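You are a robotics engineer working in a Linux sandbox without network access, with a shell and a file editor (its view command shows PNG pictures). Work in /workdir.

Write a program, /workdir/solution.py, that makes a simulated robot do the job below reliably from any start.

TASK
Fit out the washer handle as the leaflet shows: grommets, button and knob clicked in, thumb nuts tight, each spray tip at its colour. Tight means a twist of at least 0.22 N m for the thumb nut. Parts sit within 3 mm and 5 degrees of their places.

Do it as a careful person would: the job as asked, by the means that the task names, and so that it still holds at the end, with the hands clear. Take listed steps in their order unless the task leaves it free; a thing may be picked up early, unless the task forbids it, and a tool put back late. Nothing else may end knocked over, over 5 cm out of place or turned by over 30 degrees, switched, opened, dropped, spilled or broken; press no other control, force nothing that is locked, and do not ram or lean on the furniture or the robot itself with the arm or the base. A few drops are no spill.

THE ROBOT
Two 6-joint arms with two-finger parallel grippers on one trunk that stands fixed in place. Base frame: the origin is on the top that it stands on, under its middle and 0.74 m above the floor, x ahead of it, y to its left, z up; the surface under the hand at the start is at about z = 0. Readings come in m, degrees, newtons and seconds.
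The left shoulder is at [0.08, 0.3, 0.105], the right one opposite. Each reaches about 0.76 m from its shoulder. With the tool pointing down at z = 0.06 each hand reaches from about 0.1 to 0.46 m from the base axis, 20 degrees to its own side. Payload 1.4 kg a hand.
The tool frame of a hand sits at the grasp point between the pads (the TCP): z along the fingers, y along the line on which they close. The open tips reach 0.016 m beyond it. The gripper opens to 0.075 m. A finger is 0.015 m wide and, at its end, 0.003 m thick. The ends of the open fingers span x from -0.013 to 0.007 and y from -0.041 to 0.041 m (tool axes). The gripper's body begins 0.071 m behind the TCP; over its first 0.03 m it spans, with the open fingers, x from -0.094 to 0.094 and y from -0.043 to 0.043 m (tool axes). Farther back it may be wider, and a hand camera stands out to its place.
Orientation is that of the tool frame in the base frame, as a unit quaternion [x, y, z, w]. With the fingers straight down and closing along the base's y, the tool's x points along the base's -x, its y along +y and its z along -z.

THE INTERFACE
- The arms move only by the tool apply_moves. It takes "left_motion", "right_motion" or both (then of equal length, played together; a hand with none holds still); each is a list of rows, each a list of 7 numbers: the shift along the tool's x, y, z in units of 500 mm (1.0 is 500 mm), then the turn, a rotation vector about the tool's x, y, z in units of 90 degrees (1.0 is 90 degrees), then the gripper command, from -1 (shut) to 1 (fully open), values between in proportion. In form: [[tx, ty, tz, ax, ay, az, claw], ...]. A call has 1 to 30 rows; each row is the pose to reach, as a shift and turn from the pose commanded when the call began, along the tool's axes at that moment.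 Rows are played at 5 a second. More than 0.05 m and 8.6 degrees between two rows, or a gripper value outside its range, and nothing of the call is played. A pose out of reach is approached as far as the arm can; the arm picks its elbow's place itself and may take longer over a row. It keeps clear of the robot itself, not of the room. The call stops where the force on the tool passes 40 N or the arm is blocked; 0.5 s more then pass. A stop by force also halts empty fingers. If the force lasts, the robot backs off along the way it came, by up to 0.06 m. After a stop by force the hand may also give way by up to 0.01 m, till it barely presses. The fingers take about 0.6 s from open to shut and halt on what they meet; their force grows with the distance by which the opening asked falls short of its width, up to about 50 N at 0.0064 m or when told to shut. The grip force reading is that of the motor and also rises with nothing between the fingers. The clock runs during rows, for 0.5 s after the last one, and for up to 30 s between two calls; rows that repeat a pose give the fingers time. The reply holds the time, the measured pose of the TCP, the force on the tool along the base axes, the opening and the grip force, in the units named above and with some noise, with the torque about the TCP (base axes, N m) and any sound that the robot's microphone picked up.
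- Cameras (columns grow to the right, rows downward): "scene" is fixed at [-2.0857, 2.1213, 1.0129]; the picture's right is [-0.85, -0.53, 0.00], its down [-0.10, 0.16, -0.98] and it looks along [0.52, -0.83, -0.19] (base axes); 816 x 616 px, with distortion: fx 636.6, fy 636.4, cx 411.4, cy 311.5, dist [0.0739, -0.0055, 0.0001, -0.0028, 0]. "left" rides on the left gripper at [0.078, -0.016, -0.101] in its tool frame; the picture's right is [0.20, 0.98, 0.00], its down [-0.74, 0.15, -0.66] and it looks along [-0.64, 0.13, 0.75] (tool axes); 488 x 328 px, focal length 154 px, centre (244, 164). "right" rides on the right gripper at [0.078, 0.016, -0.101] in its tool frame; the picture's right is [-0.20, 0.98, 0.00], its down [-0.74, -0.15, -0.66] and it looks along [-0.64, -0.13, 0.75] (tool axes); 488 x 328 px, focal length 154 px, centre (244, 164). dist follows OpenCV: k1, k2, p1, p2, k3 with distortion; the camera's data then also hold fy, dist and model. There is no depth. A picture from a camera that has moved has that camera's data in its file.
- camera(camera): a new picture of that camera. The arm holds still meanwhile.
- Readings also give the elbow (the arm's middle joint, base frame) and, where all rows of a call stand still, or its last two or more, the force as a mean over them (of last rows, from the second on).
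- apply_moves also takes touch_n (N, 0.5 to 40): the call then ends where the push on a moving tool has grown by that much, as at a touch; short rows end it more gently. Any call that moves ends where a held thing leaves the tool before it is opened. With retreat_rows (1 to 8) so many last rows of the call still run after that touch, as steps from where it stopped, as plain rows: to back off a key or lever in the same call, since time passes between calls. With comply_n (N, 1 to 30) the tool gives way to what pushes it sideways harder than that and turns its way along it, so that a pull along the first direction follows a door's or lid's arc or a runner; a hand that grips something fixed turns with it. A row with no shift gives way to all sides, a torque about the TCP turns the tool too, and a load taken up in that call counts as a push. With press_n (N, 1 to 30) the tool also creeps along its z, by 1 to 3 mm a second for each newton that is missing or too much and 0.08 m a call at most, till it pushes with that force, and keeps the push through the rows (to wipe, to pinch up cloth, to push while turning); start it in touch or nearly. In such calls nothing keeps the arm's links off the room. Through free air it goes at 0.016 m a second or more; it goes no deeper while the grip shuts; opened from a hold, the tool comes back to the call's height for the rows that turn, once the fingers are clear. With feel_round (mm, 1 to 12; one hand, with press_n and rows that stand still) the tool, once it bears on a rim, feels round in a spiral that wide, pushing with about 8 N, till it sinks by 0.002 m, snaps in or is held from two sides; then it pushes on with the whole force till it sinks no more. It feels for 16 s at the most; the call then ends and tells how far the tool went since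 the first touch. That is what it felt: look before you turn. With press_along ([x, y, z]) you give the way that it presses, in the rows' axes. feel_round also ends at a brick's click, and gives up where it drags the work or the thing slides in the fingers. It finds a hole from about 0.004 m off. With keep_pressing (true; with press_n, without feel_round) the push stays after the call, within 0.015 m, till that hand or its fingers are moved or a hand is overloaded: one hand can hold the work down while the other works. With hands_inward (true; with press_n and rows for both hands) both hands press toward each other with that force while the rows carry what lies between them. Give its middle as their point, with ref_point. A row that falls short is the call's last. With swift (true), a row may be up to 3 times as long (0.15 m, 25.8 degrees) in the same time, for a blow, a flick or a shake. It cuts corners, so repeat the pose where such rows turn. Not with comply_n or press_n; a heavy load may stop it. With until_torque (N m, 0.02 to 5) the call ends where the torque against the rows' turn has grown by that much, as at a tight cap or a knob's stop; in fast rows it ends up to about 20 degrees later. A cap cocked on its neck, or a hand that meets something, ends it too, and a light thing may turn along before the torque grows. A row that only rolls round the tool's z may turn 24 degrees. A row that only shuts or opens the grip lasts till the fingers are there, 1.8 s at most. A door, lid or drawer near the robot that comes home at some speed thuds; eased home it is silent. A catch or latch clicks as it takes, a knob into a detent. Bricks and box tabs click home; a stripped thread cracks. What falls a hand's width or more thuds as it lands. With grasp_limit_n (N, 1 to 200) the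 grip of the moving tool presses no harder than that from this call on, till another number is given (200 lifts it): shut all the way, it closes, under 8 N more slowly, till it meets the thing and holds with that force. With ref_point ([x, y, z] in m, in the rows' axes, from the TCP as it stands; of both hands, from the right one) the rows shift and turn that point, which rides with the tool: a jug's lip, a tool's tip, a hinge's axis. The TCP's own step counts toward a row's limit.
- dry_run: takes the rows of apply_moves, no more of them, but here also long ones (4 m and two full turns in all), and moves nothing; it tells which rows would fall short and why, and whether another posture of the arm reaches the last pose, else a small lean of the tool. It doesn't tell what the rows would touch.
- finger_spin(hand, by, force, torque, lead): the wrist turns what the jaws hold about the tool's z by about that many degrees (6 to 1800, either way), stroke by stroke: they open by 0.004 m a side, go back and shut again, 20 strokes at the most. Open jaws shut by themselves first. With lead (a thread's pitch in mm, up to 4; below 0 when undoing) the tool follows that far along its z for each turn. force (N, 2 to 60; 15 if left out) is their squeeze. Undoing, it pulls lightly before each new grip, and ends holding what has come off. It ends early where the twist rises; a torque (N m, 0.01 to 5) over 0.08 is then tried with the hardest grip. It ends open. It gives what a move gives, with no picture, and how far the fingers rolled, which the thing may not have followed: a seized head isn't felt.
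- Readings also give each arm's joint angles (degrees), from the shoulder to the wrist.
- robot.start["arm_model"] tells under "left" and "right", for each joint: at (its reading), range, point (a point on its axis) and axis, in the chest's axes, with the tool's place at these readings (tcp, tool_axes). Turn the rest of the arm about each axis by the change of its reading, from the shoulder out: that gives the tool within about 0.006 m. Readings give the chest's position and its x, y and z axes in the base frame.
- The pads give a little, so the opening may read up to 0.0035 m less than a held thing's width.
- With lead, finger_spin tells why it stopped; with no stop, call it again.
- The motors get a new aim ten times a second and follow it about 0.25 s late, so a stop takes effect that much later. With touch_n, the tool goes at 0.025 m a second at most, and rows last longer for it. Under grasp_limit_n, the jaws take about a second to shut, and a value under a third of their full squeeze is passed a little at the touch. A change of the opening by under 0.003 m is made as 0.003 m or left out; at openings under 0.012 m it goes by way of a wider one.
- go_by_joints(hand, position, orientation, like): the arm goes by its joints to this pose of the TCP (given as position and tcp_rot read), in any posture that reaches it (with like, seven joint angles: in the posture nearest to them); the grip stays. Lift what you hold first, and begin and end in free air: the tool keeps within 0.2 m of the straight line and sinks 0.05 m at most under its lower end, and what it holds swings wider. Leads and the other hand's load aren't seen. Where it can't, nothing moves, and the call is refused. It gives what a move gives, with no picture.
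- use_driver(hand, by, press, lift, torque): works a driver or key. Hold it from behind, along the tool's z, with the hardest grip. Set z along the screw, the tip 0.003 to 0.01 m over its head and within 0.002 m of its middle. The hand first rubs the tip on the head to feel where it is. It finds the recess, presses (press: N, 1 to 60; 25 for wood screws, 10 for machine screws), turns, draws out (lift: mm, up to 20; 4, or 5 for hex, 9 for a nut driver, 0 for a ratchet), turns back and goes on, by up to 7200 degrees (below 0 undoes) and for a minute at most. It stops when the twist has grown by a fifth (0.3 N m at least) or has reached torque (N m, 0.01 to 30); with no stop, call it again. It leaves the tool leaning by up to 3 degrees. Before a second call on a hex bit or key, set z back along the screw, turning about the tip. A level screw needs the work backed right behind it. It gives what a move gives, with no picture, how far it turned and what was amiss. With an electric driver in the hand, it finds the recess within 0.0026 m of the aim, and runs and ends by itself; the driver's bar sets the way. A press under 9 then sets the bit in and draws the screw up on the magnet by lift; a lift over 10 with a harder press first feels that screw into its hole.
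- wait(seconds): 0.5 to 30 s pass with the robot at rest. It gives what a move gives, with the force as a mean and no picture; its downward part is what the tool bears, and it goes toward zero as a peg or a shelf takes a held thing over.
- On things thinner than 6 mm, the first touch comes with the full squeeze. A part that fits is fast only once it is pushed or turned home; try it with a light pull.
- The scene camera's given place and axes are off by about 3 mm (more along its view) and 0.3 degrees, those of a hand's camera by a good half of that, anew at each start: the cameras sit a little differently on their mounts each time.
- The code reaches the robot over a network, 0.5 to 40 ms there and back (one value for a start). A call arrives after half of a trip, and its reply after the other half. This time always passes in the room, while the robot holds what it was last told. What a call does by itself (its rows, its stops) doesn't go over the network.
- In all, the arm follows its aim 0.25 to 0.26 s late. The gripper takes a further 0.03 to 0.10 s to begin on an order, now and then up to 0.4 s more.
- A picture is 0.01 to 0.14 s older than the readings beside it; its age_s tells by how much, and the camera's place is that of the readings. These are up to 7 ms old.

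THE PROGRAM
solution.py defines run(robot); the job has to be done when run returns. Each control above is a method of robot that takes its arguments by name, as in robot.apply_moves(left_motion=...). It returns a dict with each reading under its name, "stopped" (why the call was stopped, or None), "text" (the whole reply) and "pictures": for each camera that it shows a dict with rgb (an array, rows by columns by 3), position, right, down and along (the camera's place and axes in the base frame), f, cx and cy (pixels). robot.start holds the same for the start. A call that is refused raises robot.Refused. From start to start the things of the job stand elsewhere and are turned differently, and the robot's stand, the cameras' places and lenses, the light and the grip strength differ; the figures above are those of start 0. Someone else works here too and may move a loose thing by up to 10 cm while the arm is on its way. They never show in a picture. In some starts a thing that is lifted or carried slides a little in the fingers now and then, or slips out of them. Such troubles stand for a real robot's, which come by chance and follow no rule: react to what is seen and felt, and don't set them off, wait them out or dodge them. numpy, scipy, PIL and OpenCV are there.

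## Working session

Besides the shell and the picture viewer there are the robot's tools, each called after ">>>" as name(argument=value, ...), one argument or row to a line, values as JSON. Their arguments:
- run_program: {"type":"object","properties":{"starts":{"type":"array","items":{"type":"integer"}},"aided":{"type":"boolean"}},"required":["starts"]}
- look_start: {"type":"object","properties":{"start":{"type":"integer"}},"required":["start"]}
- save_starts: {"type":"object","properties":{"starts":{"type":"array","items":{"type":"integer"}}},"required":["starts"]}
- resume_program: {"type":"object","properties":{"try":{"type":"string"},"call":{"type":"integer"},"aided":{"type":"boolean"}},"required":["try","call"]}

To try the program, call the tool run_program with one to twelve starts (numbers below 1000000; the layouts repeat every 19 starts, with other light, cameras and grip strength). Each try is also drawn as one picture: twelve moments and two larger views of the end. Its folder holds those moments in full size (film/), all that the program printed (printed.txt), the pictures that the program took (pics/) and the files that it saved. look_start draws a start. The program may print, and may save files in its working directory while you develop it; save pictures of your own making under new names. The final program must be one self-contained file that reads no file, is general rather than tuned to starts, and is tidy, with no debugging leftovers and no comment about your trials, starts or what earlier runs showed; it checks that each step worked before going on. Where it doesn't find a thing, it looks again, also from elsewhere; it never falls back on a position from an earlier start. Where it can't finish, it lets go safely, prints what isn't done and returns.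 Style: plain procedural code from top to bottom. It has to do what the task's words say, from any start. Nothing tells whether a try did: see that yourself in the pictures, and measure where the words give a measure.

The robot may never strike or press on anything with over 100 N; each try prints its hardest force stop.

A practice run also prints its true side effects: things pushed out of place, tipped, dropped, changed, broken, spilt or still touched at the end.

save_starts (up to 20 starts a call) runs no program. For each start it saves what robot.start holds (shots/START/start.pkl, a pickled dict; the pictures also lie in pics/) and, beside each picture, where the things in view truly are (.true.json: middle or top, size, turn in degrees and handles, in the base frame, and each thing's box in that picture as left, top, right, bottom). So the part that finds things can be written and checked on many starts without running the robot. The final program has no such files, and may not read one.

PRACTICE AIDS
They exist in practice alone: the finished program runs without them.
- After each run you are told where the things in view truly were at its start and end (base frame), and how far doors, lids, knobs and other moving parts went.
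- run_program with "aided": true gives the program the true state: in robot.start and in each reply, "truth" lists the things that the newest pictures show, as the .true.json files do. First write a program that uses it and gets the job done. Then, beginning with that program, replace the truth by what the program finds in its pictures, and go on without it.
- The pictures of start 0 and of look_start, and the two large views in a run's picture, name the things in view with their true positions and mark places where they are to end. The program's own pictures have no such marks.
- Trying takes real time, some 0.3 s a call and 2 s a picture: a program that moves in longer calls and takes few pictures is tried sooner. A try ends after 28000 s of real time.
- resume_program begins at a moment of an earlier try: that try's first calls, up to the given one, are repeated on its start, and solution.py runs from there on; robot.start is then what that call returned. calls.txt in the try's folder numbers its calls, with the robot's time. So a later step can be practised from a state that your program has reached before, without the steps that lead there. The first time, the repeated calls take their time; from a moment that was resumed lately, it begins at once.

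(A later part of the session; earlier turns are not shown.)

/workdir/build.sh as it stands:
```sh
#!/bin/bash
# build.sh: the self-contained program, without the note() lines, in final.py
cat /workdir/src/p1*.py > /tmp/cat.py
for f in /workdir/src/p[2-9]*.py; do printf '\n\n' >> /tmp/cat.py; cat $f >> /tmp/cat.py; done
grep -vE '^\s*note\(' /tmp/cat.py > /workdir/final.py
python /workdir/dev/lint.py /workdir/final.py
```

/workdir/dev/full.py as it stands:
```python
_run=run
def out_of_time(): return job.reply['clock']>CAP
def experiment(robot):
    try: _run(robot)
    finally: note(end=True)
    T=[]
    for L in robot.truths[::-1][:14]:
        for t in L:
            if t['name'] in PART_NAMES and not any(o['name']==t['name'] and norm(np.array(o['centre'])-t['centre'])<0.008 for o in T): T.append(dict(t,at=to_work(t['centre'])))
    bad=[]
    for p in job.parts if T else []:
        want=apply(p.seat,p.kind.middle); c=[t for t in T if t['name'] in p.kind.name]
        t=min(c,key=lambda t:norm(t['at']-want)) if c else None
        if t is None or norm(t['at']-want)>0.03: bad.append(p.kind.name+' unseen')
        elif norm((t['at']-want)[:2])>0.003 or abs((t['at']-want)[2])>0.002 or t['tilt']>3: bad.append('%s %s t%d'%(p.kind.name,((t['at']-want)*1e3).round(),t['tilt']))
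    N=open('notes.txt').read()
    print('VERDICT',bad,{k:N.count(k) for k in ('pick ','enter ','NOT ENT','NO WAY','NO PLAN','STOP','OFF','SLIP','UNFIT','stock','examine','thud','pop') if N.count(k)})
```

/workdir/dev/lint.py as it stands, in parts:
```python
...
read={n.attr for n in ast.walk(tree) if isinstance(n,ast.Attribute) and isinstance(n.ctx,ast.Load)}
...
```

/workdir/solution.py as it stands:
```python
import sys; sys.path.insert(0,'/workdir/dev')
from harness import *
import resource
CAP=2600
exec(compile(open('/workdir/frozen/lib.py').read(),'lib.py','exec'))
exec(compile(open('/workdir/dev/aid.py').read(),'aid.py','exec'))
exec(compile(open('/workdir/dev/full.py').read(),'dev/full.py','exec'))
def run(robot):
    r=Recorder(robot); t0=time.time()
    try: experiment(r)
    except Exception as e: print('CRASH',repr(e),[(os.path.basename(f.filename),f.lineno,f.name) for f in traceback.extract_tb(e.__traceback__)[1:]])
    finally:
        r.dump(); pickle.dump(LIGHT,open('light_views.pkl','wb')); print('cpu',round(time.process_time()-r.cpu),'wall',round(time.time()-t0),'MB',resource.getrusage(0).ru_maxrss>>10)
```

```bash
cd /workdir; cat src/p7_work.py
```

```text
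# ---------------------------------------------------------------- keeping track of the loose parts

# Regions of the bench, each as x from, x to, y from, y to.
BESIDE_HANDLE = [(-0.23, 0.25, 0.2, 0.53), (-0.23, 0.25, -0.51, -0.2)]
ROUND_HANDLE = [(-0.25, 0.22, -0.2, 0.2)]
OUTSKIRTS = [(-0.33, 0.33, 0.53, 0.66), (-0.33, 0.2, -0.66, -0.51), (-0.33, -0.23, -0.53, 0.53), (0.25, 0.33, 0.2, 0.53)]


def drift_in(views):
    """The shift and turn on the bench by which the work frame would fit the panel, as pictures show it."""
    leeway = np.diag(np.array([0.004, 0.004, 1.5 * DEG]) ** 2)
    H, g = np.linalg.inv(leeway), np.zeros(3)
    for view in views:
        expected, J = view.pose, np.eye(6)[:, [0, 1, 5]]
        J[:3, 2] = cross(UP, expected[:3, 3])
        weight, hits, share = fit_camera(view, expected, view.doubt + J @ leeway @ J.T, (14, 9, 6, 4, 3, 2, 1.5), PANEL_EDGES)
        if hits > 60 and share > 0.5:
            weight = weight @ np.linalg.inv(np.eye(6) + view.doubt @ weight)
            H, g = H + J.T @ weight @ J, g + J.T @ weight @ step_between(expected, view.pose)
    x, y, angle = np.linalg.solve(H, g)
    return frame([x, y, 0], rot_z(angle))


def realign():
    """The handle lies loose on its board. Measure how far it has been pushed, and move the work frame with it."""
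    job.shaken, views = False, []
    for middle in (0.06, 0, -0.06):
        marks = np.array([(x, middle + y, PANEL_Z) for x in (-0.04, LABEL_X, 0.06) for y in (-0.05, 0, 0.05)])
        _, arm, pose = best_view(job.arms, marks, lambda arm, poses, seen: np.minimum(seen, 1).sum(1), (0.14, 0.2))
        if pose is not None and use(arm) and travel(arm, pose):
            views.append(snapshot(arm))
    drift = drift_in(views)
    note("realign", len(views), drift[:2, 3] * 1e3, "%.2f" % (drift[1, 0] / DEG), end=True)
    job.board = drift @ job.board
    for arm in job.arms:
        for model in (arm.model, arm.mean):
            base = drift @ base_frame(model)
            model[BASE] = np.r_[base[:3, 3], turn_of(base[:3, :3])]
        arm.sightings = [(q, lag, torque, drift @ seen, weight) for q, lag, torque, seen, weight in arm.sightings]
        arm.fix = np.eye(4)
    for part in job.parts:
        if part.pose is not None and not in_seat(part):
            part.pose = drift @ part.pose


def lose(part):
    part.last, part.pose, part.fitted = middle_of(part), None, False


def refit(part, views):
    """Fit a loose part to new pictures, starting from where it was."""
    spread = STANDING if tilt_of(part.pose) < 3 * DEG else LYING * [0.6, 0.6, 0.4, 0.4, 0.4, 0.5]
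    return fit_part(views, part.kind, part.pose, spread, FIXTURE + others_of(part))


def take_stock(regions, first_views=()):
    """Look over some regions, forget the parts that are gone from their places and find the missing ones."""
    job.unexplored = [box(*region, 0, 0.075) for region in regions]
    views = [*first_views] + [view for region in regions for view in survey(spots_in(region[:2], region[2:]))]
    job.unexplored = []
    if first_views:
        balance_colours(views)
    for part in job.parts:
        near = part.pose is not None and not part.fitted and views_of(middle_of(part), part.kind.radius, views)
        if near and not in_seat(part):
            fit = refit(part, near)
            if fit.seen > 30 and fit.share < 0.3:
                lose(part)
    find_parts(views, regions)
    note("stock", len(views), "missing", [part.kind.name for part in job.parts if part.pose is None], end=True)


def search_near(place):
    x, y = np.clip(place[:2], [-0.2, -0.55], [0.15, 0.55])
    take_stock([(x - 0.125, x + 0.125, y - 0.125, y + 0.125)])


def close_views(place, radius):
    """Two pictures of a place from close by and from different sides."""
    targets, views = place + circle(0, 0, 0, radius, 1)[::2, :3], []

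    def merit(arm, poses, seen):
        ways = unit((poses @ arm.mount)[:, :3, 3] - place)
        apart = [norm(ways - unit(view.pose[:3, 3] - place)) / 0.8 for view in views]
        return seen.mean(1) * (seen > 0).mean(1) * np.min(apart + [np.ones(len(ways))], 0)

    for _ in range(4):
        view = len(views) < 2 and look_from(*best_view(job.arms, targets, merit, (0.12, 0.2))[1:])
        views += [view] if view else []
    return views


def examine(part):
    """Make sure from close by how a loose part lies."""
    place, kind = middle_of(part), part.kind
    views, covers = close_views(place, kind.radius), FIXTURE + others_of(part)
    part.sure = True
    if views:
        fits = [identify(views, [kind], place, 0.012, covers, 0.8)] + [refit(part, views)] * (kind is not KNOB)
        fit = max(filter(None, fits), key=lambda fit: fit.rank, default=None)
        note("examine", kind.name, *(["%.2f" % fit.share, middle_of(fit) * 1e3, "t%.0f" % (tilt_of(fit.pose) / DEG)] if fit else []), view=views[-1], tag="exam", fit=fit and (kind.name, fit.pose), end=True)
        if fit and fit.share > 0.42:
            part.pose = fit.pose
        else:
            lose(part)


# ---------------------------------------------------------------- picking up and setting down

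# How far a part may be from where it is thought to be: when just gripped, when carried, and after a slip.
GRIPPED = np.r_[0.0015, 0.0015, 0.0004, [2.5 * DEG] * 3]
CARRIED = np.r_[0.0004, 0.0004, 0.0008, [1 * DEG] * 3]
SLID = np.r_[0.0004, 0.0004, 0.002, [1.5 * DEG] * 3]
SWUNG = np.r_[0.0004, 0.0004, 0.002, [4.5 * DEG] * 3]
# A grommet stays round only in a very light grip.
RUBBER_OPENING = 0.0234
# Where to aim in turn until a part enters: away from the camera and across its view.
ENTRY_SEARCH = np.array([(-0.3, 0), (-1.3, 0), (0.7, 0), (-0.4, 0.9), (-0.4, -0.9), (-2.2, 0), (1.6, 0), (0, 0)]) / 1000


def held_pose(arm):
    return tool_pose(arm) @ arm.grip


def fit_held(view, kind, tool, grip, covers, swings):
    """Fit a held part to a picture. Where it doesn't sit as it did, try the ways in which it may have slipped."""
    fits = [fit_part([view], kind, tool @ grip, CARRIED, covers)]
    moved = norm(middle_of(fits[0]) - apply(tool @ grip, kind.middle)) > 0.0015
    for pitch, slide in itertools.product(swings, (-0.003, 0.003, -0.007)):
        if pitch == 0 and moved or max(fit.share for fit in fits) < (0.35 if pitch else 0.55):
            swing = frame([0, 0, 0.011], rot_y(pitch * DEG)) @ frame([0, 0, -0.011])
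            start = shifted(tool @ swing @ grip, slide * UP)
            fits.append(fit_part([view], kind, start, SWUNG if pitch else SLID, covers))
            fits[-1].rank -= (0.02 if moved else 0.12) + 0.012 * abs(pitch)
    return max(fits, key=lambda fit: fit.rank)


def see_in_hand(arm, free=True):
    """Take a picture and measure how the held part sits between the pads. Gives whether it is there.

    Unless the part hangs free, the arm is bent and too little of the part shows to tell that it has swung.
    """
    if arm.held is None:
        return False
    part, view = arm.held, look(arm, free)
    tool = tool_pose(arm)
    fit = fit_held(view, part.kind, tool, arm.first_grip, FIXTURE + others_of(part), (0, -14, 14) if free else (0,))
    slip = step_between(tool @ arm.first_grip @ frame(part.kind.middle), fit.pose @ frame(part.kind.middle))
    slipped = norm(slip[:3]) > 0.002 or norm(slip[3:]) > 6 * DEG
    note("hand %.2f" % fit.share, *[slip[:3] * 1e3, "%.0f" % (norm(slip[3:]) / DEG)] * int(slipped or norm(slip[:3]) > 0.0006), *["SLIP"] * int(slipped), view=view, tag="hand", fit=(part.kind.name, fit.pose))
    if fit.share > 0.3:
        arm.grip = inverse(tool) @ fit.pose
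        arm.first_grip = arm.grip if slipped and fit.share > 0.5 else arm.first_grip
    elif part.kind is GROMMET:
        # The jaws stand where they were told to, so only the picture tells that a grommet is gone.
        note("GONE")
        part.last = tool[:3, 3] if part.last is None else part.last
        let_go(arm)
    return arm.held is not None


def jaws(arm, opening):
    """Set the jaws with the arm relaxed, so that it neither drags the part nor jumps when it lets go."""
    play(arm, [arm.q] * 2, opening)


def back_off(arm, rise=0.04):
    return move_straight(arm, above(arm, tool_pose(arm), rise))


def let_go(arm):
    arm.held = None
    play(arm, [arm.q] * 2)
    set_grip(arm, arm.width + SPARE_WIDTH + 0.002)
    back_off(arm)


def pick_up(part, move):
    """Look at a part once more from close by, grip it and lift it. Gives whether it is in the hand."""
    arm, kind = move.arm, part.kind
    arm.failures.append(move.tool)
    if not use(arm) or not travel(arm, above(arm, move.tool, 0.04), move.width + SPARE_WIDTH + 0.003):
        note("NO WAY to pick")
        return False
    view = look(arm)
    fit = refit(part, [view])
    note("pick", kind.name, arm.name, "%.1f" % move.cost, "lean%.0f" % (np.arccos(-move.tool[2, 2]) / DEG), "%.2f" % fit.share, (middle_of(fit) - middle_of(part)) * 1e3, view=view, tag="pick", fit=(kind.name, fit.pose))
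    if fit.share < 0.4 and fit.seen > 20:
        part.sure = False
        examine(part)
        return False
    turned = fit.pose[:3, :3] @ part.pose[:3, :3].T if kind.turns else aligning(part.pose[:3, 2], fit.pose[:3, 2])
    tool = frame(middle_of(fit), turned) @ frame(-middle_of(part)) @ move.tool
    part.pose = fit.pose
    if approach(arm, tool):
        settle(arm, tool, tries=8)
    miss = step_between(tool, tool_pose(arm))[:3]
    there = norm(miss[:2]) < 0.004 and -0.0045 < miss[2] < 0.0025
    note("e", miss * 1e3)
    if there:
        jaws(arm, RUBBER_OPENING if kind is GROMMET else 0.0)
        note("w%.1f" % (arm.width * 1e3))
    if not there or abs(arm.width - move.width) > 0.006:
        set_grip(arm, move.width + SPARE_WIDTH)
        back_off(arm)
        part.sure = False
        return False
    view = look(arm, False)
    grip = inverse(tool_pose(arm)) @ tool @ move.grip
    grip = shifted(grip, [0, (apply(move.grip, kind.centre) - apply(grip, kind.centre))[1], 0])
    fit = fit_part([view], kind, tool_pose(arm) @ grip, GRIPPED, FIXTURE + others_of(part))
    note("grip %.2f" % fit.share, (middle_of(fit) - apply(tool_pose(arm) @ grip, kind.middle)) * 1e3, view=view, tag="grip", fit=(kind.name, fit.pose))
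    arm.grip = arm.first_grip = inverse(tool_pose(arm)) @ fit.pose if fit.share > 0.4 else grip
    arm.held, part.origin, part.pose, part.last = part, part.pose, None, None
    back_off(arm, 0.035)
    if kind is GROMMET and not see_in_hand(arm):
        part.pose, part.last, part.sure = part.origin, None, False
    if arm.held:
        arm.failures.pop()
    return arm.held is part


def lower(arm, point, height):
    """Bring a point of the tool to a height with the shoulder alone, so that nothing else slips."""
    return adjust(arm, touchdown(arm, point, height)[0] - arm.q)


def enter(arm, seat, depth):
    """Line the held part up over its hole or post and lower it until it has entered."""
    kind, entry = arm.held.kind, shifted(seat, depth * UP)
    keyed = kind.turns == 1
    enough = 0.0025 if kind is GROMMET else 0.0033 if keyed or kind is NUT else 0.0048
    if not travel(arm, poses_of(arm, [over(arm, entry @ inverse(arm.grip), 0.01)])[0]):
        note("NO WAY to enter")
        return False
    searched, unsettled = 0, 0
    while searched < len(ENTRY_SEARCH) and unsettled < 5 and see_in_hand(arm):
        sight = entry[:3, 3] - (tool_pose(arm) @ arm.mount)[:3, 3]
        away, across = ENTRY_SEARCH[searched] - [0.0004 * (kind in TIPS), 0]
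        aim = shifted(entry, rot_z(np.arctan2(sight[1], sight[0])) @ [away, across, 0])
        off = settle(arm, aim @ inverse(arm.grip), arm.grip[:3, 3], 0.007, 0.0003, 0.003, 2 * DEG, 0.5 * DEG * keyed, 8)
        if off > 0.001:
            note("OFF %.1f" % (off * 1e3))
            unsettled += 1
            if unsettled % 2 == 0:
                back_off(arm, 0.006)
            continue
        lower(arm, arm.grip[:3, 3], entry[2, 3] - 2.3 * enough)
        see_in_hand(arm, False)
        note("enter", (held_pose(arm)[:3, 3] - entry[:3, 3]) * 1e3, "t%.1f" % (tilt_of(held_pose(arm)) / DEG))
        if kind is not GROMMET and arm.held and 0.0008 < entry[2, 3] - held_pose(arm)[2, 3] < enough:
            play(arm, [pushing(arm, shifted(tool_pose(arm), -0.002 * UP), 6, entry[:3, 3])] * 2)
            see_in_hand(arm, False)
            note("urged", (held_pose(arm)[:3, 3] - entry[:3, 3]) * 1e3)
        if not arm.held or held_pose(arm)[2, 3] < entry[2, 3] - enough:
            return arm.held is not None
        searched += 1
        lower(arm, arm.grip[:3, 3], entry[2, 3] + 0.008)
    job.shaken = True
    return False


def set_down(arm, options):
    """Let the held part go in the handiest of some stopovers. Gives whether that worked."""
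    part = arm.held
    poses = np.array([turns_at(part.kind, option.pose) for option in options])
    costs = reach_table(arm, part, shifted_up(poses.reshape(-1, 4, 4), 0.002), False)[1].reshape(poses.shape[:2])
    k, n = np.unravel_index(np.argmin(costs + [[option.cost] for option in options]), costs.shape)
    option, pose = options[k], poses[k, n]
    note("down", *option.state[:2] if option.state else "O", pose[:3, 3] * 1e3, "t%.0f" % (tilt_of(pose) / DEG), "%.1f" % costs[k, n])
    if not np.isfinite(costs[k, n]):
        return False
    if option.depth:
        there = enter(arm, pose, option.depth)
    else:
        there = travel(arm, shifted(pose, 0.025 * UP) @ inverse(arm.grip))
        see_in_hand(arm)
    if not there or not arm.held:
        arm.failures.append(pose @ inverse(arm.grip))
        return False
    approach(arm, pose @ inverse(arm.grip))
    if held_pose(arm)[2, 3] > pose[2, 3] + 0.0015:
        lower(arm, arm.grip[:3, 3], pose[2, 3])
    let_go(arm)
    part.pose, part.sure = option.rest @ inverse(option.pose) @ pose, option.cost == 0 and tilt_of(pose) < DEG
    return True


def put_aside(arm):
    """Free the hand of its part: at a stopover, where the part came from, or else as it hangs."""
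    for attempt in range(5):
        if arm.held:
            kind, origin = arm.held.kind, shifted(arm.held.origin, 0.002 * UP)
            options = [option for option in stopovers(arm.held, origin)
                       if option.rest[2, 2] > -0.9 and not (attempt and option.depth)]
            for option in options:
                option.cost += 6 * (option.rest[2, 2] < 0.9)
            options += [Record(pose=T, rest=T, depth=0.0, cost=8.0, state=None) for T in pick_poses(kind, origin)]
            for spot, heading, pitch in itertools.product(stations(arm.held), range(0, 360, 30), (0, 20)):
                T = standing_at(kind, spot, tool_axes(heading * DEG, pitch * DEG) @ arm.grip[:3, :3])
                options.append(Record(pose=T, rest=T, depth=0.0, cost=14.0, state=None))
            set_down(arm, options)
    if arm.held:
        part = arm.held
        move_straight(arm, shifted(tool_pose(arm), (drop_height(apply(held_pose(arm), part.kind.skin)) + 0.001) * UP))
        part.last = held_pose(arm)[:3, 3]
        let_go(arm)


# ---------------------------------------------------------------- fitting

CLICKING = [GROMMET, BUTTON, KNOB]
NUT_TRAVEL = 0.006


def entry_depth(part):
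    """How far a part still has to sink when it first meets its hole or its post."""
    kind = part.kind
    if kind.turns == 1 or kind is NUT:
        return PANEL_Z + 0.021 - part.seat[2, 3]
    return 0.011 if kind is KNOB else 0.016 if kind in TIPS else PANEL_Z - part.seat[2, 3]


def in_seat(part):
    """Whether a part stands in its hole or on its post, if not yet all the way down."""
    off = part.pose[:3, 3] - part.seat[:3, 3]
    turned = part.kind.turns == 1 and part.pose[0, 0] < np.cos(5 * DEG)
    return norm(off[:2]) < 0.003 and off[2] < entry_depth(part) - 0.0015 and tilt_of(part.pose) < 9 * DEG and not turned


def stack_of(part):
    """The parts that share a part's place on the panel, from the bottom up."""
    return [other for other in job.parts if norm((other.seat - part.seat)[:2, 3]) < 0.001]


def cocked_fit(part, views, covers):
    """The best fit of a part that has caught askew in the mouth of its hole."""
    middle = apply(part.seat, part.kind.middle + entry_depth(part) / 2 * UP)
    starts = [frame(middle, rot_z(way * DEG) @ rot_y(tilt * DEG)) @ frame(-part.kind.middle)
              for tilt in (25, 60) for way in range(0, 360, 60)]
    return max((fit_part(views, part.kind, start, LYING * [0.5, 0.5, 1, 1, 1, 1], covers) for start in starts),
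               key=lambda fit: fit.share)


def see_in_seat(part, views):
    """Fit a part to pictures of its seat. Gives how far above the seat it is, or None if it isn't in it."""
    if not views:
        return None
    slack = 0.0007 if part.kind.turns == 1 else 0.00025
    spread, covers = np.r_[slack, slack, 0.003, 2 * DEG, 2 * DEG, 15 * DEG], FIXTURE + others_of(part)
    starts = [shifted(part.seat, rise * UP) for rise in np.arange(0, entry_depth(part) + 0.002, 0.004)]
    starts += [start @ frame([0, 0, 0], rot_z(30 * DEG)) for start in starts if part.kind is NUT]
    fit = max((fit_part(views, part.kind, start, spread, covers) for start in starts), key=lambda fit: fit.share)
    if part.kind in CLICKING and not part.clicked and fit.share < 0.68:
        cocked = cocked_fit(part, views, covers)
        if cocked.share > max(fit.share + 0.1, 0.5) and tilt_of(cocked.pose) > 12 * DEG:
            fit, part.pose = cocked, cocked.pose
    rise = fit.pose[2, 3] - part.seat[2, 3]
    note("seen%d %.2f" % (len(views), fit.share), (fit.pose[:3, 3] - part.seat[:3, 3]) * 1e3, "t%.0f" % (tilt_of(fit.pose) / DEG), view=views[0], tag="done", fit=(part.kind.name, fit.pose))
    if fit.share < 0.33 or rise < -0.003 or not in_seat(Record(kind=part.kind, pose=fit.pose, seat=part.seat)):
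        return None
    part.pose = fit.pose
    return rise


def check_seat(part, views, limit=0.0018):
    """As see_in_seat, but with a second look from elsewhere unless the part shows to be down to the limit."""
    rise = see_in_seat(part, views)
    if rise is None or rise > limit:
        rise = see_in_seat(part, close_views(apply(part.seat, part.kind.middle), part.kind.radius))
    return rise


def press(arm, part, tool, point, forces):
    """Push down harder and harder, or until the part snaps home, then ease off."""
    for force in forces:
        if part.clicked or not play(arm, [pushing(arm, tool, force, point)] * 2):
            break
        note("%d:%.1f" % (force, (tool_pose(arm)[2, 3] - tool[2, 3]) * 1e3))
        if force == forces[0]:
            tool = shifted(tool, np.clip(tool_pose(arm)[2, 3] - tool[2, 3], -0.003, 0.008) * UP)
    play(arm, [joints_for(arm, tool)] * 2)


def insert(arm):
    """Put the held part into its seat, press it and let it go. Gives whether it went in."""
    part, kind = arm.held, arm.held.kind
    costs = seat_costs(arm, part, False)
    seat = seat_poses(part)[costs.argmin()]
    if not np.isfinite(costs.min()) or not enter(arm, seat, entry_depth(part)):
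        arm.failures.append(seat @ inverse(arm.grip))
        note("NOT ENTERED %.1f" % costs.min())
        return False
    seat = shifted(seat, (NUT_TRAVEL if kind is NUT else 0.002 if kind is GROMMET else 0) * UP)
    forces = (4, 9, 13, 17) if kind is KNOB else (4, 8) if kind in TIPS else (2,) if kind is GROMMET else (4,)
    for twist in np.array([0, 1.5, -1.5, 3, -3, 5, -5]) * DEG:
        tool = seat @ frame([0, 0, 0], rot_z(twist)) @ inverse(arm.grip)
        if twist:
            move_straight(arm, shifted(tool, 0.013 * UP), 0.004)
            settle(arm, shifted(tool, 0.013 * UP), arm.grip[:3, 3], across=0.001, height=0.003, yaw=0.4 * DEG)
        move_straight(arm, tool, 0.004)
        press(arm, part, tool, apply(held_pose(arm), kind.centre), forces)
        if kind.turns != 1 or not see_in_hand(arm, False) or apply(held_pose(arm), [0.03, 0, 0])[2] < seat[2, 3] + 0.004:
            break
    part.pose, part.last = seat, None
    let_go(arm)
    return True


def push_home(part):
    """Press a part down in its seat with the fingertips, by way of the part that stands in it if there is one."""
    upper = [other for other in stack_of(part) if other.pose is not None and in_seat(other)][-1]
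    top, rise = apply(upper.seat, upper.kind.height * UP), max(part.pose[2, 3] - part.seat[2, 3], 0)
    turns = [tool_axes(heading * DEG, pitch * DEG) for heading in range(0, 360, 15) for pitch in (-12, 0, 12, 24, 36)]
    tools = np.array([frame(top + 0.008 * UP - axes @ [0.0005, 0, 0.008], axes) for axes in turns])
    width = 0.015 if upper.kind is GROMMET else 0.004
    costs = np.array([tool_costs(arm, tools, np.full(len(tools), width - SPARE_WIDTH), surroundings(arm, upper), True)
                      + arm.parked for arm in job.arms])
    side, k = np.unravel_index(costs.argmin(), costs.shape)
    arm, tool = job.arms[side], tools[k]
    arm.failures.append(tool)
    if np.isfinite(costs.min()) and use(arm) and travel(arm, shifted(tool, (0.014 + rise) * UP), width):
        look(arm)
        if settle(arm, tool, (0, 0, FINGER_END), 0.01 + rise, 0.0008, 0.004) < 0.003:
            lower(arm, (0, 0, 0), tool[2, 3])
            note("push")
            press(arm, part, tool, top, (5, 11, 16, 20, 24, 28)[:5 + part.pushes] if part.kind in CLICKING else (4, 8, 12))
        back_off(arm)
    part.pushes += 1
    if part.clicked:
        arm.failures.pop()


# ---------------------------------------------------------------- turning a thumb nut

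NUT_OPENING, THREAD_PITCH, FREE_TURNS, TIGHT_TWIST = 0.046, 0.001, 5.1, 0.38


def turning_tool(part, heading, rise):
    """The tool on a nut, leaning so that the wrist stands over the stud and the fingers clear the bracket."""
    axes = tool_axes(heading, np.arctan2(*-HAND_LINK[::2]))
    return frame(part.seat[:3, 3] + (rise + 0.012) * UP - axes @ [0, 0, 0.011], axes)


def plan_strokes(part):
    """The arm, the heading at which each stroke begins and the stroke's length, a multiple of the nut's lobes."""
    headings, plans = np.arange(0, -480, -10) * DEG, []
    tools = np.array([turning_tool(part, heading, 0.0) for heading in headings])
    for arm in job.arms:
        solids = surroundings(arm, part)
        costs = tool_costs(arm, tools, np.full(len(tools), NUT_OPENING - SPARE_WIDTH), solids, True) + arm.parked
        costs[room(arm, tools, NUT_OPENING, solids, tips=0.006) < 0.006] = np.inf
        plans += [(costs[k:k + count + 1].max() + 18 / count, arm, headings[k], count * 10 * DEG)
                  for k in range(36) for count in (6, 12)]
    return min(plans, key=lambda plan: plan[0])


def twist_of(arm):
    """The clockwise twist that the wrist puts on what it holds, from how far it trails its aim."""
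    return (-step_between(chain(arm.side, arm.q)[2], chain(arm.side, arm.aim)[2])[5] - 0.9 * DEG) * STIFFNESS[5]


def stroke(arm, part, heading, length, rise, twists):
    """Turn the held nut clockwise, in smaller steps as it nears its seat and once it bites.

    Gives by how much the twist has grown over that of the free nut, or None if the arm was stopped.
    """
    angle, free, grown = 0.0, np.median(twists) if len(twists) > 5 else 0.0, [0.0, 0.0]
    stride = length if part.turned + length < FREE_TURNS * 2 * np.pi else 20 * DEG
    while angle < length - 1e-6 and min(grown[-2:]) < TIGHT_TWIST:
        step = min(stride if grown[-1] < 0.14 else 4 * DEG, length - angle)
        angles = np.linspace(angle, angle + step, 2 + int(step / (7.6 * DEG)))[1:]
        part.turned += step
        if not follow(arm, [turning_tool(part, heading - a, rise) for a in angles]):
            return None
        twists.append(twist_of(arm))
        angle, grown = angle + step, grown + [twists[-1] - free]
    note("%.2f" % grown[-1])
    return min(grown[-2:])


def tighten(part):
    """Run a nut down its stud, stroke by stroke. Gives whether it came tight."""
    cost, arm, heading, length = plan_strokes(part)
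    rise, twist, twists = max(NUT_TRAVEL - THREAD_PITCH * part.turned / (2 * np.pi), 0), None, []
    note("strokes", arm.name, "%.1f %.0f %.0f" % (cost, heading / DEG, length / DEG))
    start = turning_tool(part, heading, rise)
    if np.isfinite(cost) and use(arm) and travel(arm, shifted(start, 0.03 * UP), NUT_OPENING):
        look(arm)
        approach(arm, start)
        for count in range(int(9 * 2 * np.pi / length)):
            if settle(arm, turning_tool(part, heading, rise), across=0.003, height=0.003) > 0.005:
                break
            jaws(arm, 0.0)
            twist = stroke(arm, part, heading, length, rise, twists) if arm.width > 0.026 else None
            jaws(arm, NUT_OPENING)
            if twist is None or twist >= TIGHT_TWIST:
                break
            if count % 4 == 3:
                look(arm, False)
            rise = max(rise - THREAD_PITCH * length / (2 * np.pi), 0)
            if not follow(arm, [turning_tool(part, heading - a, rise) for a in np.arange(length, -1e-6, -7.5 * DEG)[1:]]):
                break
        back_off(arm)
        job.shaken = True
        note("free %.2f" % np.median(twists or [0]))
    if twist is None or twist < TIGHT_TWIST:
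        arm.failures.append(turning_tool(part, heading - length / 2, 0.0))
        return False
    return True
```

```bash
cd /workdir; cat src/p8_run.py; cat src/p4_parts.py
```

```text
# ---------------------------------------------------------------- the job, step by step


def glance(part, slant=0.0):
    """A picture of a part that has just been worked on, if the hand's camera sees it at a slant from where it is."""
    views = views_of(middle_of(part), part.kind.radius, [look(arm) for arm in job.arms if not arm.parked])
    return [view for view in views if norm(unit(view.pose[:3, 3] - middle_of(part))[:2]) > slant]


def fasten(part):
    """Check a part that has been put in its seat, and push or turn it home if it needs that."""
    kind = part.kind
    if not part.clicked:
        if kind is NUT or kind in CLICKING and part.pushes == 0:
            rise = check_seat(part, glance(part), 0.009 if kind is NUT else 0.004)
        else:
            rise = check_seat(part, [] if kind in CLICKING else glance(part, 0.22))
        if rise is None:
            examine(part)
        elif kind is NUT:
            part.fitted = tighten(part)
        elif (part.pushes >= 3 and rise < 0.0006) if kind in CLICKING else rise < 0.0022:
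            part.fitted = True
        elif kind.turns != 1:
            push_home(part)
    if part.fitted or part.clicked:
        part.pose, part.fitted = part.seat, True


def loose_like(part):
    """The loose parts whose places are known and that would do for this part's seat, the plainest first."""
    alike = [other for other in job.parts if other.kind is part.kind and not other.fitted and other.pose is not None
             and (other is part or not in_seat(other))]
    return sorted(alike, key=lambda other: (tilt_of(other.pose) > 3 * DEG) + norm(middle_of(other) - part.seat[:3, 3]))


def exchange(part, other):
    for name in ("pose", "last", "sure"):
        vars(part)[name], vars(other)[name] = vars(other)[name], vars(part)[name]


def choose_move(part):
    """Of like parts, take the one that is easiest to bring to this seat. Gives the plan for it."""
    best = None
    for other in loose_like(part):
        exchange(part, other)
        move = plan_move(part)
        exchange(part, other)
        if move and (best is None or move.cost < best[0].cost):
            best = move, other
        if best and best[0].cost < 4:
            break
    if best:
        exchange(part, best[1])
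    return best and best[0]


def find_again(part):
    """Search for parts that went missing: near where they were, and for this one farther and farther round."""
    for lost in job.parts:
        if lost.pose is None and lost.last is not None:
            place, lost.last = lost.last, None
            search_near(place)
    for regions in (BESIDE_HANDLE, ROUND_HANDLE, OUTSKIRTS, BESIDE_HANDLE + ROUND_HANDLE):
        if not loose_like(part):
            take_stock(regions)
    return bool(loose_like(part))


def carry(part, move):
    """Pick a part up and take it to its seat or to the next stopover."""
    arm = move.arm
    if pick_up(part, move):
        part.pushes, part.turned, part.clicked = 0, 0.0, False
        if not (set_down(arm, move.stopovers) if move.stopovers else insert(arm)):
            put_aside(arm)


def out_of_time():
    return job.reply["clock"] > 6000


def bring_home(part):
    """Fit one part, whatever has become of it."""
    stuck = 0
    for attempt in range(20):
        note(end=True)
        if job.shaken:
            realign()
        if part.fitted or out_of_time() or not find_again(part):
            return
        if part.pose is not None and in_seat(part) and stuck < (1 if part.kind.turns == 1 else 4):
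            fasten(part)
            stuck += 1
            continue
        if not ready_for(part):
            return
        move = choose_move(part)
        if move is None:
            note("NO PLAN", part.kind.name)
            other = loose_like(part)[0]
            if other.sure and attempt > 2:
                return
            search_near(middle_of(other)) if other.sure else examine(other)
        elif not part.sure:
            examine(part)
        elif part.kind is NUT and stuck:
            return
        else:
            stuck = 0
            carry(part, move)


def inspect():
    """Look the handle over once more and strike off the parts that are no longer in their places."""
    views = survey(spots_in((-0.08, 0.09), (-0.17, 0.18)), 1.6)
    for part in job.parts:
        if part.fitted and part.kind is not GROMMET:
            note(part.kind.name)
            rise = check_seat(part, views_of(middle_of(part), part.kind.radius, views))
            part.fitted = rise is not None and rise < 0.0025
            if rise is None:
                lose(part)
    note(end=True)


def ready_for(part):
    """Whether what lies under a part is in place."""
    return stack_of(part)[0] is part or stack_of(part)[0].fitted


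def run(robot):
    views = begin(robot)
    if not views:
        print("Nothing is done: the handle was not found.")
        return
    take_stock(BESIDE_HANDLE, views)
    views.clear()
    for patience in (1, 2, 3):
        while due := [part for part in job.parts if not part.fitted and part.failures < patience and ready_for(part)]:
            bring_home(due[0])
            due[0].failures += not due[0].fitted and ready_for(due[0])
            note("==", due[0].kind.name, due[0].fitted, round(job.reply["clock"]), end=True)
        inspect()
        if all(part.fitted for part in job.parts):
            break
    for arm in job.arms:
        put_aside(arm)
        park(arm)
    missing = [part.kind.name for part in job.parts if not part.fitted]
    print("Not done: " + ", ".join(missing) + "." if missing else "All parts are fitted.")
# ---------------------------------------------------------------- the parts' shapes

PAINTS = TIP_COLOURS + ["orange", "lime", "black", "grey", "brass", "steel", "hole", "other"]
RED, YELLOW, GREEN, WHITE, BLUE, ORANGE, LIME, BLACK, GREY, BRASS, STEEL, HOLE, OTHER = range(len(PAINTS))


def faced(edges, left, right, paints, sharp):
    """Edges with the normals and paints of the faces to their left and right, and whether they show as creases."""
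    columns = [np.broadcast_to(column, (len(edges), np.shape(column)[-1])) for column in (left, right, paints, [sharp])]
    return np.hstack([edges] + columns)


def lathe(profile, lobes=0.0, sides=36):
    """The edges of a turned body. The profile runs from bottom to top as (radius, height, paint above) in mm."""
    angles = np.arange(sides) * 2 * np.pi / sides
    rings = []
    for radius, height, _ in profile:
        radius = radius - lobes * (radius > 12) * (1 - np.cos(6 * angles)) / 2
        rings.append(np.c_[radius * np.cos(angles), radius * np.sin(angles), height + 0 * angles] / 1000)
    normals = [unit(cross(np.roll(a + b, -1, 0) - a - b, np.roll(b - a, -1, 0) + b - a) * 1e6)
               for a, b in zip(rings, rings[1:])]
    edges = []
    for k, (a, b) in enumerate(zip(rings, rings[1:])):
        paint = profile[k][2]
        for share in segment([0, 0, 0], [1, 0, 0], 0.0022 / norm(b - a)[0])[:, 0]:
            if abs(b - a)[0, 2] > 0.0012:
                edges.append(faced(np.c_[a + share * (b - a), unit(b - a)], np.roll(normals[k], 1, 0), normals[k],
                                   [paint, paint], 0))
        if k:
            chord = np.roll(a, -1, 0) - a
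            ring = faced(np.c_[a + chord / 2, unit(chord)], normals[k], normals[k - 1], [paint, profile[k - 1][2]],
                         paint != profile[k - 1][2])
            edges.append(ring[::max(1, int(0.0022 / norm(chord).mean()))])
    return np.vstack(edges)


def block_edges(blocks):
    """The edges of a body made of boxes, without those where two boxes join flush."""
    edges = []
    for n, block in enumerate(blocks):
        for k, i, j in itertools.product(range(3), (-1, 1), (-1, 1)):
            along, left, right = np.eye(3)[k], i * np.eye(3)[(k + 1) % 3], j * np.eye(3)[(k + 2) % 3]
            along, half = along * i * j, (block.high - block.low) / 2
            middle = block.low + half + (left + right) * half
            row = segment(middle - along * (half - 0.001), middle + along * (half - 0.001), 0.0035)
            outside = [row[:, :3] + 0.0005 * (a - b) for a, b in ((left, right), (right, left))]
            free = np.all([distance_to(other, points) > 0 for other in blocks for points in outside], 0)
            edges.append(faced(row[free], left, right, [block.paint] * 2, n < 2))
    return np.vstack(edges)


def make_kind(name, solids, edges, skin, turns):
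    """A kind of part. Turns tells how often it repeats round its axis; zero for a round one."""
    volumes = [np.prod(solid.high - solid.low) for solid in solids]
    centre = np.average([(solid.low + solid.high) / 2 for solid in solids], 0, volumes)
    faces, rests = ConvexHull(skin).equations, [UP]
    for face in faces:
        foot = centre - (face[:3] @ centre + face[3]) * face[:3]
        up = -face[:3] if turns == 1 else np.array([norm(face[:2]), 0, -face[2]])
        if (faces[:, :3] @ foot + faces[:, 3]).max() < 1e-6 and max(rest @ up for rest in rests) < np.cos(9 * DEG):
            rests.append(up)
    low, high = skin.min(0), skin.max(0)
    middle = (low + high) / 2 * ([1, 1, 1] if turns == 1 else UP)
    return Record(name=name, solids=solids, edges=edges, skin=skin, turns=turns, rests=rests, centre=centre,
                  middle=middle, height=high[2], radius=norm(skin - middle).max(), paint=solids[np.argmax(volumes)].paint)


def turned_kind(name, profile, lobes=0.0):
    steps = [(a, b) for a, b in zip(profile, profile[1:]) if b[1] - a[1] > 0.9]
    solids = [drum((a[0] + b[0] - lobes * (a[0] > 12)) / 2000, a[1] / 1000, b[1] / 1000, a[2]) for a, b in steps]
    skin = np.vstack([circle(0, 0, z / 1000, r / 1000, r * 5.2e-4)[:, :3] for r, z, paint in profile
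                      if r > 2.9 and paint != HOLE])
    return make_kind(name, solids, lathe(profile, lobes), skin, 6 if lobes else 0)


def bracket_kind(name, paint, blocks):
    """A plate with two holes, the one for the stud at its origin, and blocks (in mm) on its far end."""
    blocks = [box(*np.array(block) / 1000, paint) for block in [(-18, 64, -16, 16, 0, 7.8)] + blocks]
    edges = [block_edges(blocks)]
    for x in (0, PIN_X - STUD_X):
        edges.append(faced(circle(x, 0, blocks[0].high[2], 0.0035, 0.0018), UP, UP, [HOLE, paint], 1))
        edges.append(faced(circle(x, 0, 0, 0.0035, 0.0018), -UP, -UP, [paint, HOLE], 1))
    corners = [corner for block in blocks for corner in itertools.product(*zip(block.low, block.high))]
    return make_kind(name, blocks, np.vstack(edges), np.vstack([corners, edges[0][::5, :3]]), 1)


TIPS = [turned_kind(TIP_COLOURS[paint] + " spray tip", [
    (0, 0, BRASS), (4.6, 0, BRASS), (5.5, 1.5, BRASS), (5.5, 16, paint), (10.2, 16, paint), (10.3, 29, paint),
    (8.8, 34, paint), (2.8, 34, STEEL), (0, 34, STEEL)]) for paint in range(5)]
CLEANER = turned_kind("tip cleaner", [(0, 0, STEEL), (3, 0, STEEL), (3, 17.7, ORANGE), (7.4, 17.7, ORANGE),
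                                      (7.4, 38, ORANGE), (5, 42, ORANGE), (0, 42, ORANGE)])
GROMMET = turned_kind("grommet", [(0, 0, HOLE), (6, 0, BLACK), (9.3, 0, BLACK), (9.4, 7.8, BLACK), (13.5, 7.8, BLACK),
                                  (13.5, 15, BLACK), (6, 15, HOLE), (0, 15, HOLE)])
NUT = turned_kind("thumb nut", [(0, 0, HOLE), (3, 0, BLACK), (9.9, 0, BLACK), (9.9, 6, BLACK), (15.8, 6, BLACK),
                                (17, 7.5, BLACK), (17, 15.4, BLACK), (14.3, 18, BLACK), (0, 18, BLACK)], 2.7)
BUTTON = turned_kind("stop button", [(0, 0, BLACK), (9.8, 0, BLACK), (9.8, 10, BLACK), (13.4, 10, BLACK), (13.4, 18, BLACK),
                                     (10.8, 18, RED), (10.8, 21.5, RED), (5, 23.3, RED), (0, 23.3, RED)])
KNOB = turned_kind("soap knob", [(0, 0, HOLE), (3.3, 0, BLUE), (15, 0, BLUE), (14.9, 16, BLUE), (12.9, 18, BLUE),
                                 (0, 18, BLUE)])
HOOK = bracket_kind("hose hook", LIME, [(54.3, 64, -15.8, 15.8, 7.8, 55), (64, 84, -15.8, 15.8, 48, 55)])
HOLDER = bracket_kind("gun holder", GREY, [(52.2, 64, -21.5, 21.5, 7.8, 19), (53, 63, -21.3, -13.5, 19, 51.3),
                                           (53, 63, 13.5, 21.3, 19, 51.3)])


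def outline(view, kind, pose, covers=()):
    """A part's edges as a camera would see them, with the paints to their left and right."""
    eye = apply(inverse(pose), view.pose[:3, 3])
    rays = unit(eye - kind.edges[:, :3])
    facing = np.sum(kind.edges[:, 6:12].reshape(-1, 2, 3) * rays[:, None], -1)
    front = facing > 0
    keep = (front[:, 0] != front[:, 1]) | ((facing > 0.22).all(1) & (kind.edges[:, 14] > 0))
    edges, front, rays = kind.edges[keep], front[keep], rays[keep]
    beside = edges[:, :3] + unit(cross(rays, edges[:, 3:6])) * np.where(front[:, :1], -0.0007, 0.0007)
    nearest, behind = np.full(len(edges), np.inf), np.full(len(edges), OTHER)
    for solid in kind.solids:
        enter, leave = ray_spans(solid, beside, -rays, 0.0003)
        first = (leave > enter) & (enter < nearest)
        nearest, behind = np.where(first, enter, nearest), np.where(first, solid.paint, behind)
    paints = np.where(front, edges[:, 12:14], behind[:, None]).astype(int)
    points = apply(pose, edges[:, :3])
    keep = (nearest > -0.004) & ((paints[:, 0] != paints[:, 1]) | (edges[:, 14] > 0))
    keep &= norm(cross(rays, edges[:, 3:6])) > 0.3
    keep[keep] = ~hidden(points[keep], view.pose[:3, 3], covers, 0.0006)
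    return edges[keep, :6], paints[keep]
```

```bash
cd /workdir; ./build.sh; cp final.py solution.py; python -c "import ast;ast.parse(open('solution.py').read())"; grep -nE "truth|open\(|pickle|import |note" solution.py; cp solution.py frozen/final_028.py
```

```text
unused globals []
attributes never read set()
2419 lines; longer than 130: []
7:import contextlib
8:import functools
9:import itertools
10:import re
11:from types import SimpleNamespace
13:import cv2
14:import numpy as np
15:from scipy.linalg import block_diag
16:from scipy.spatial import ConvexHull
17:from scipy.spatial.transform import Rotation
```

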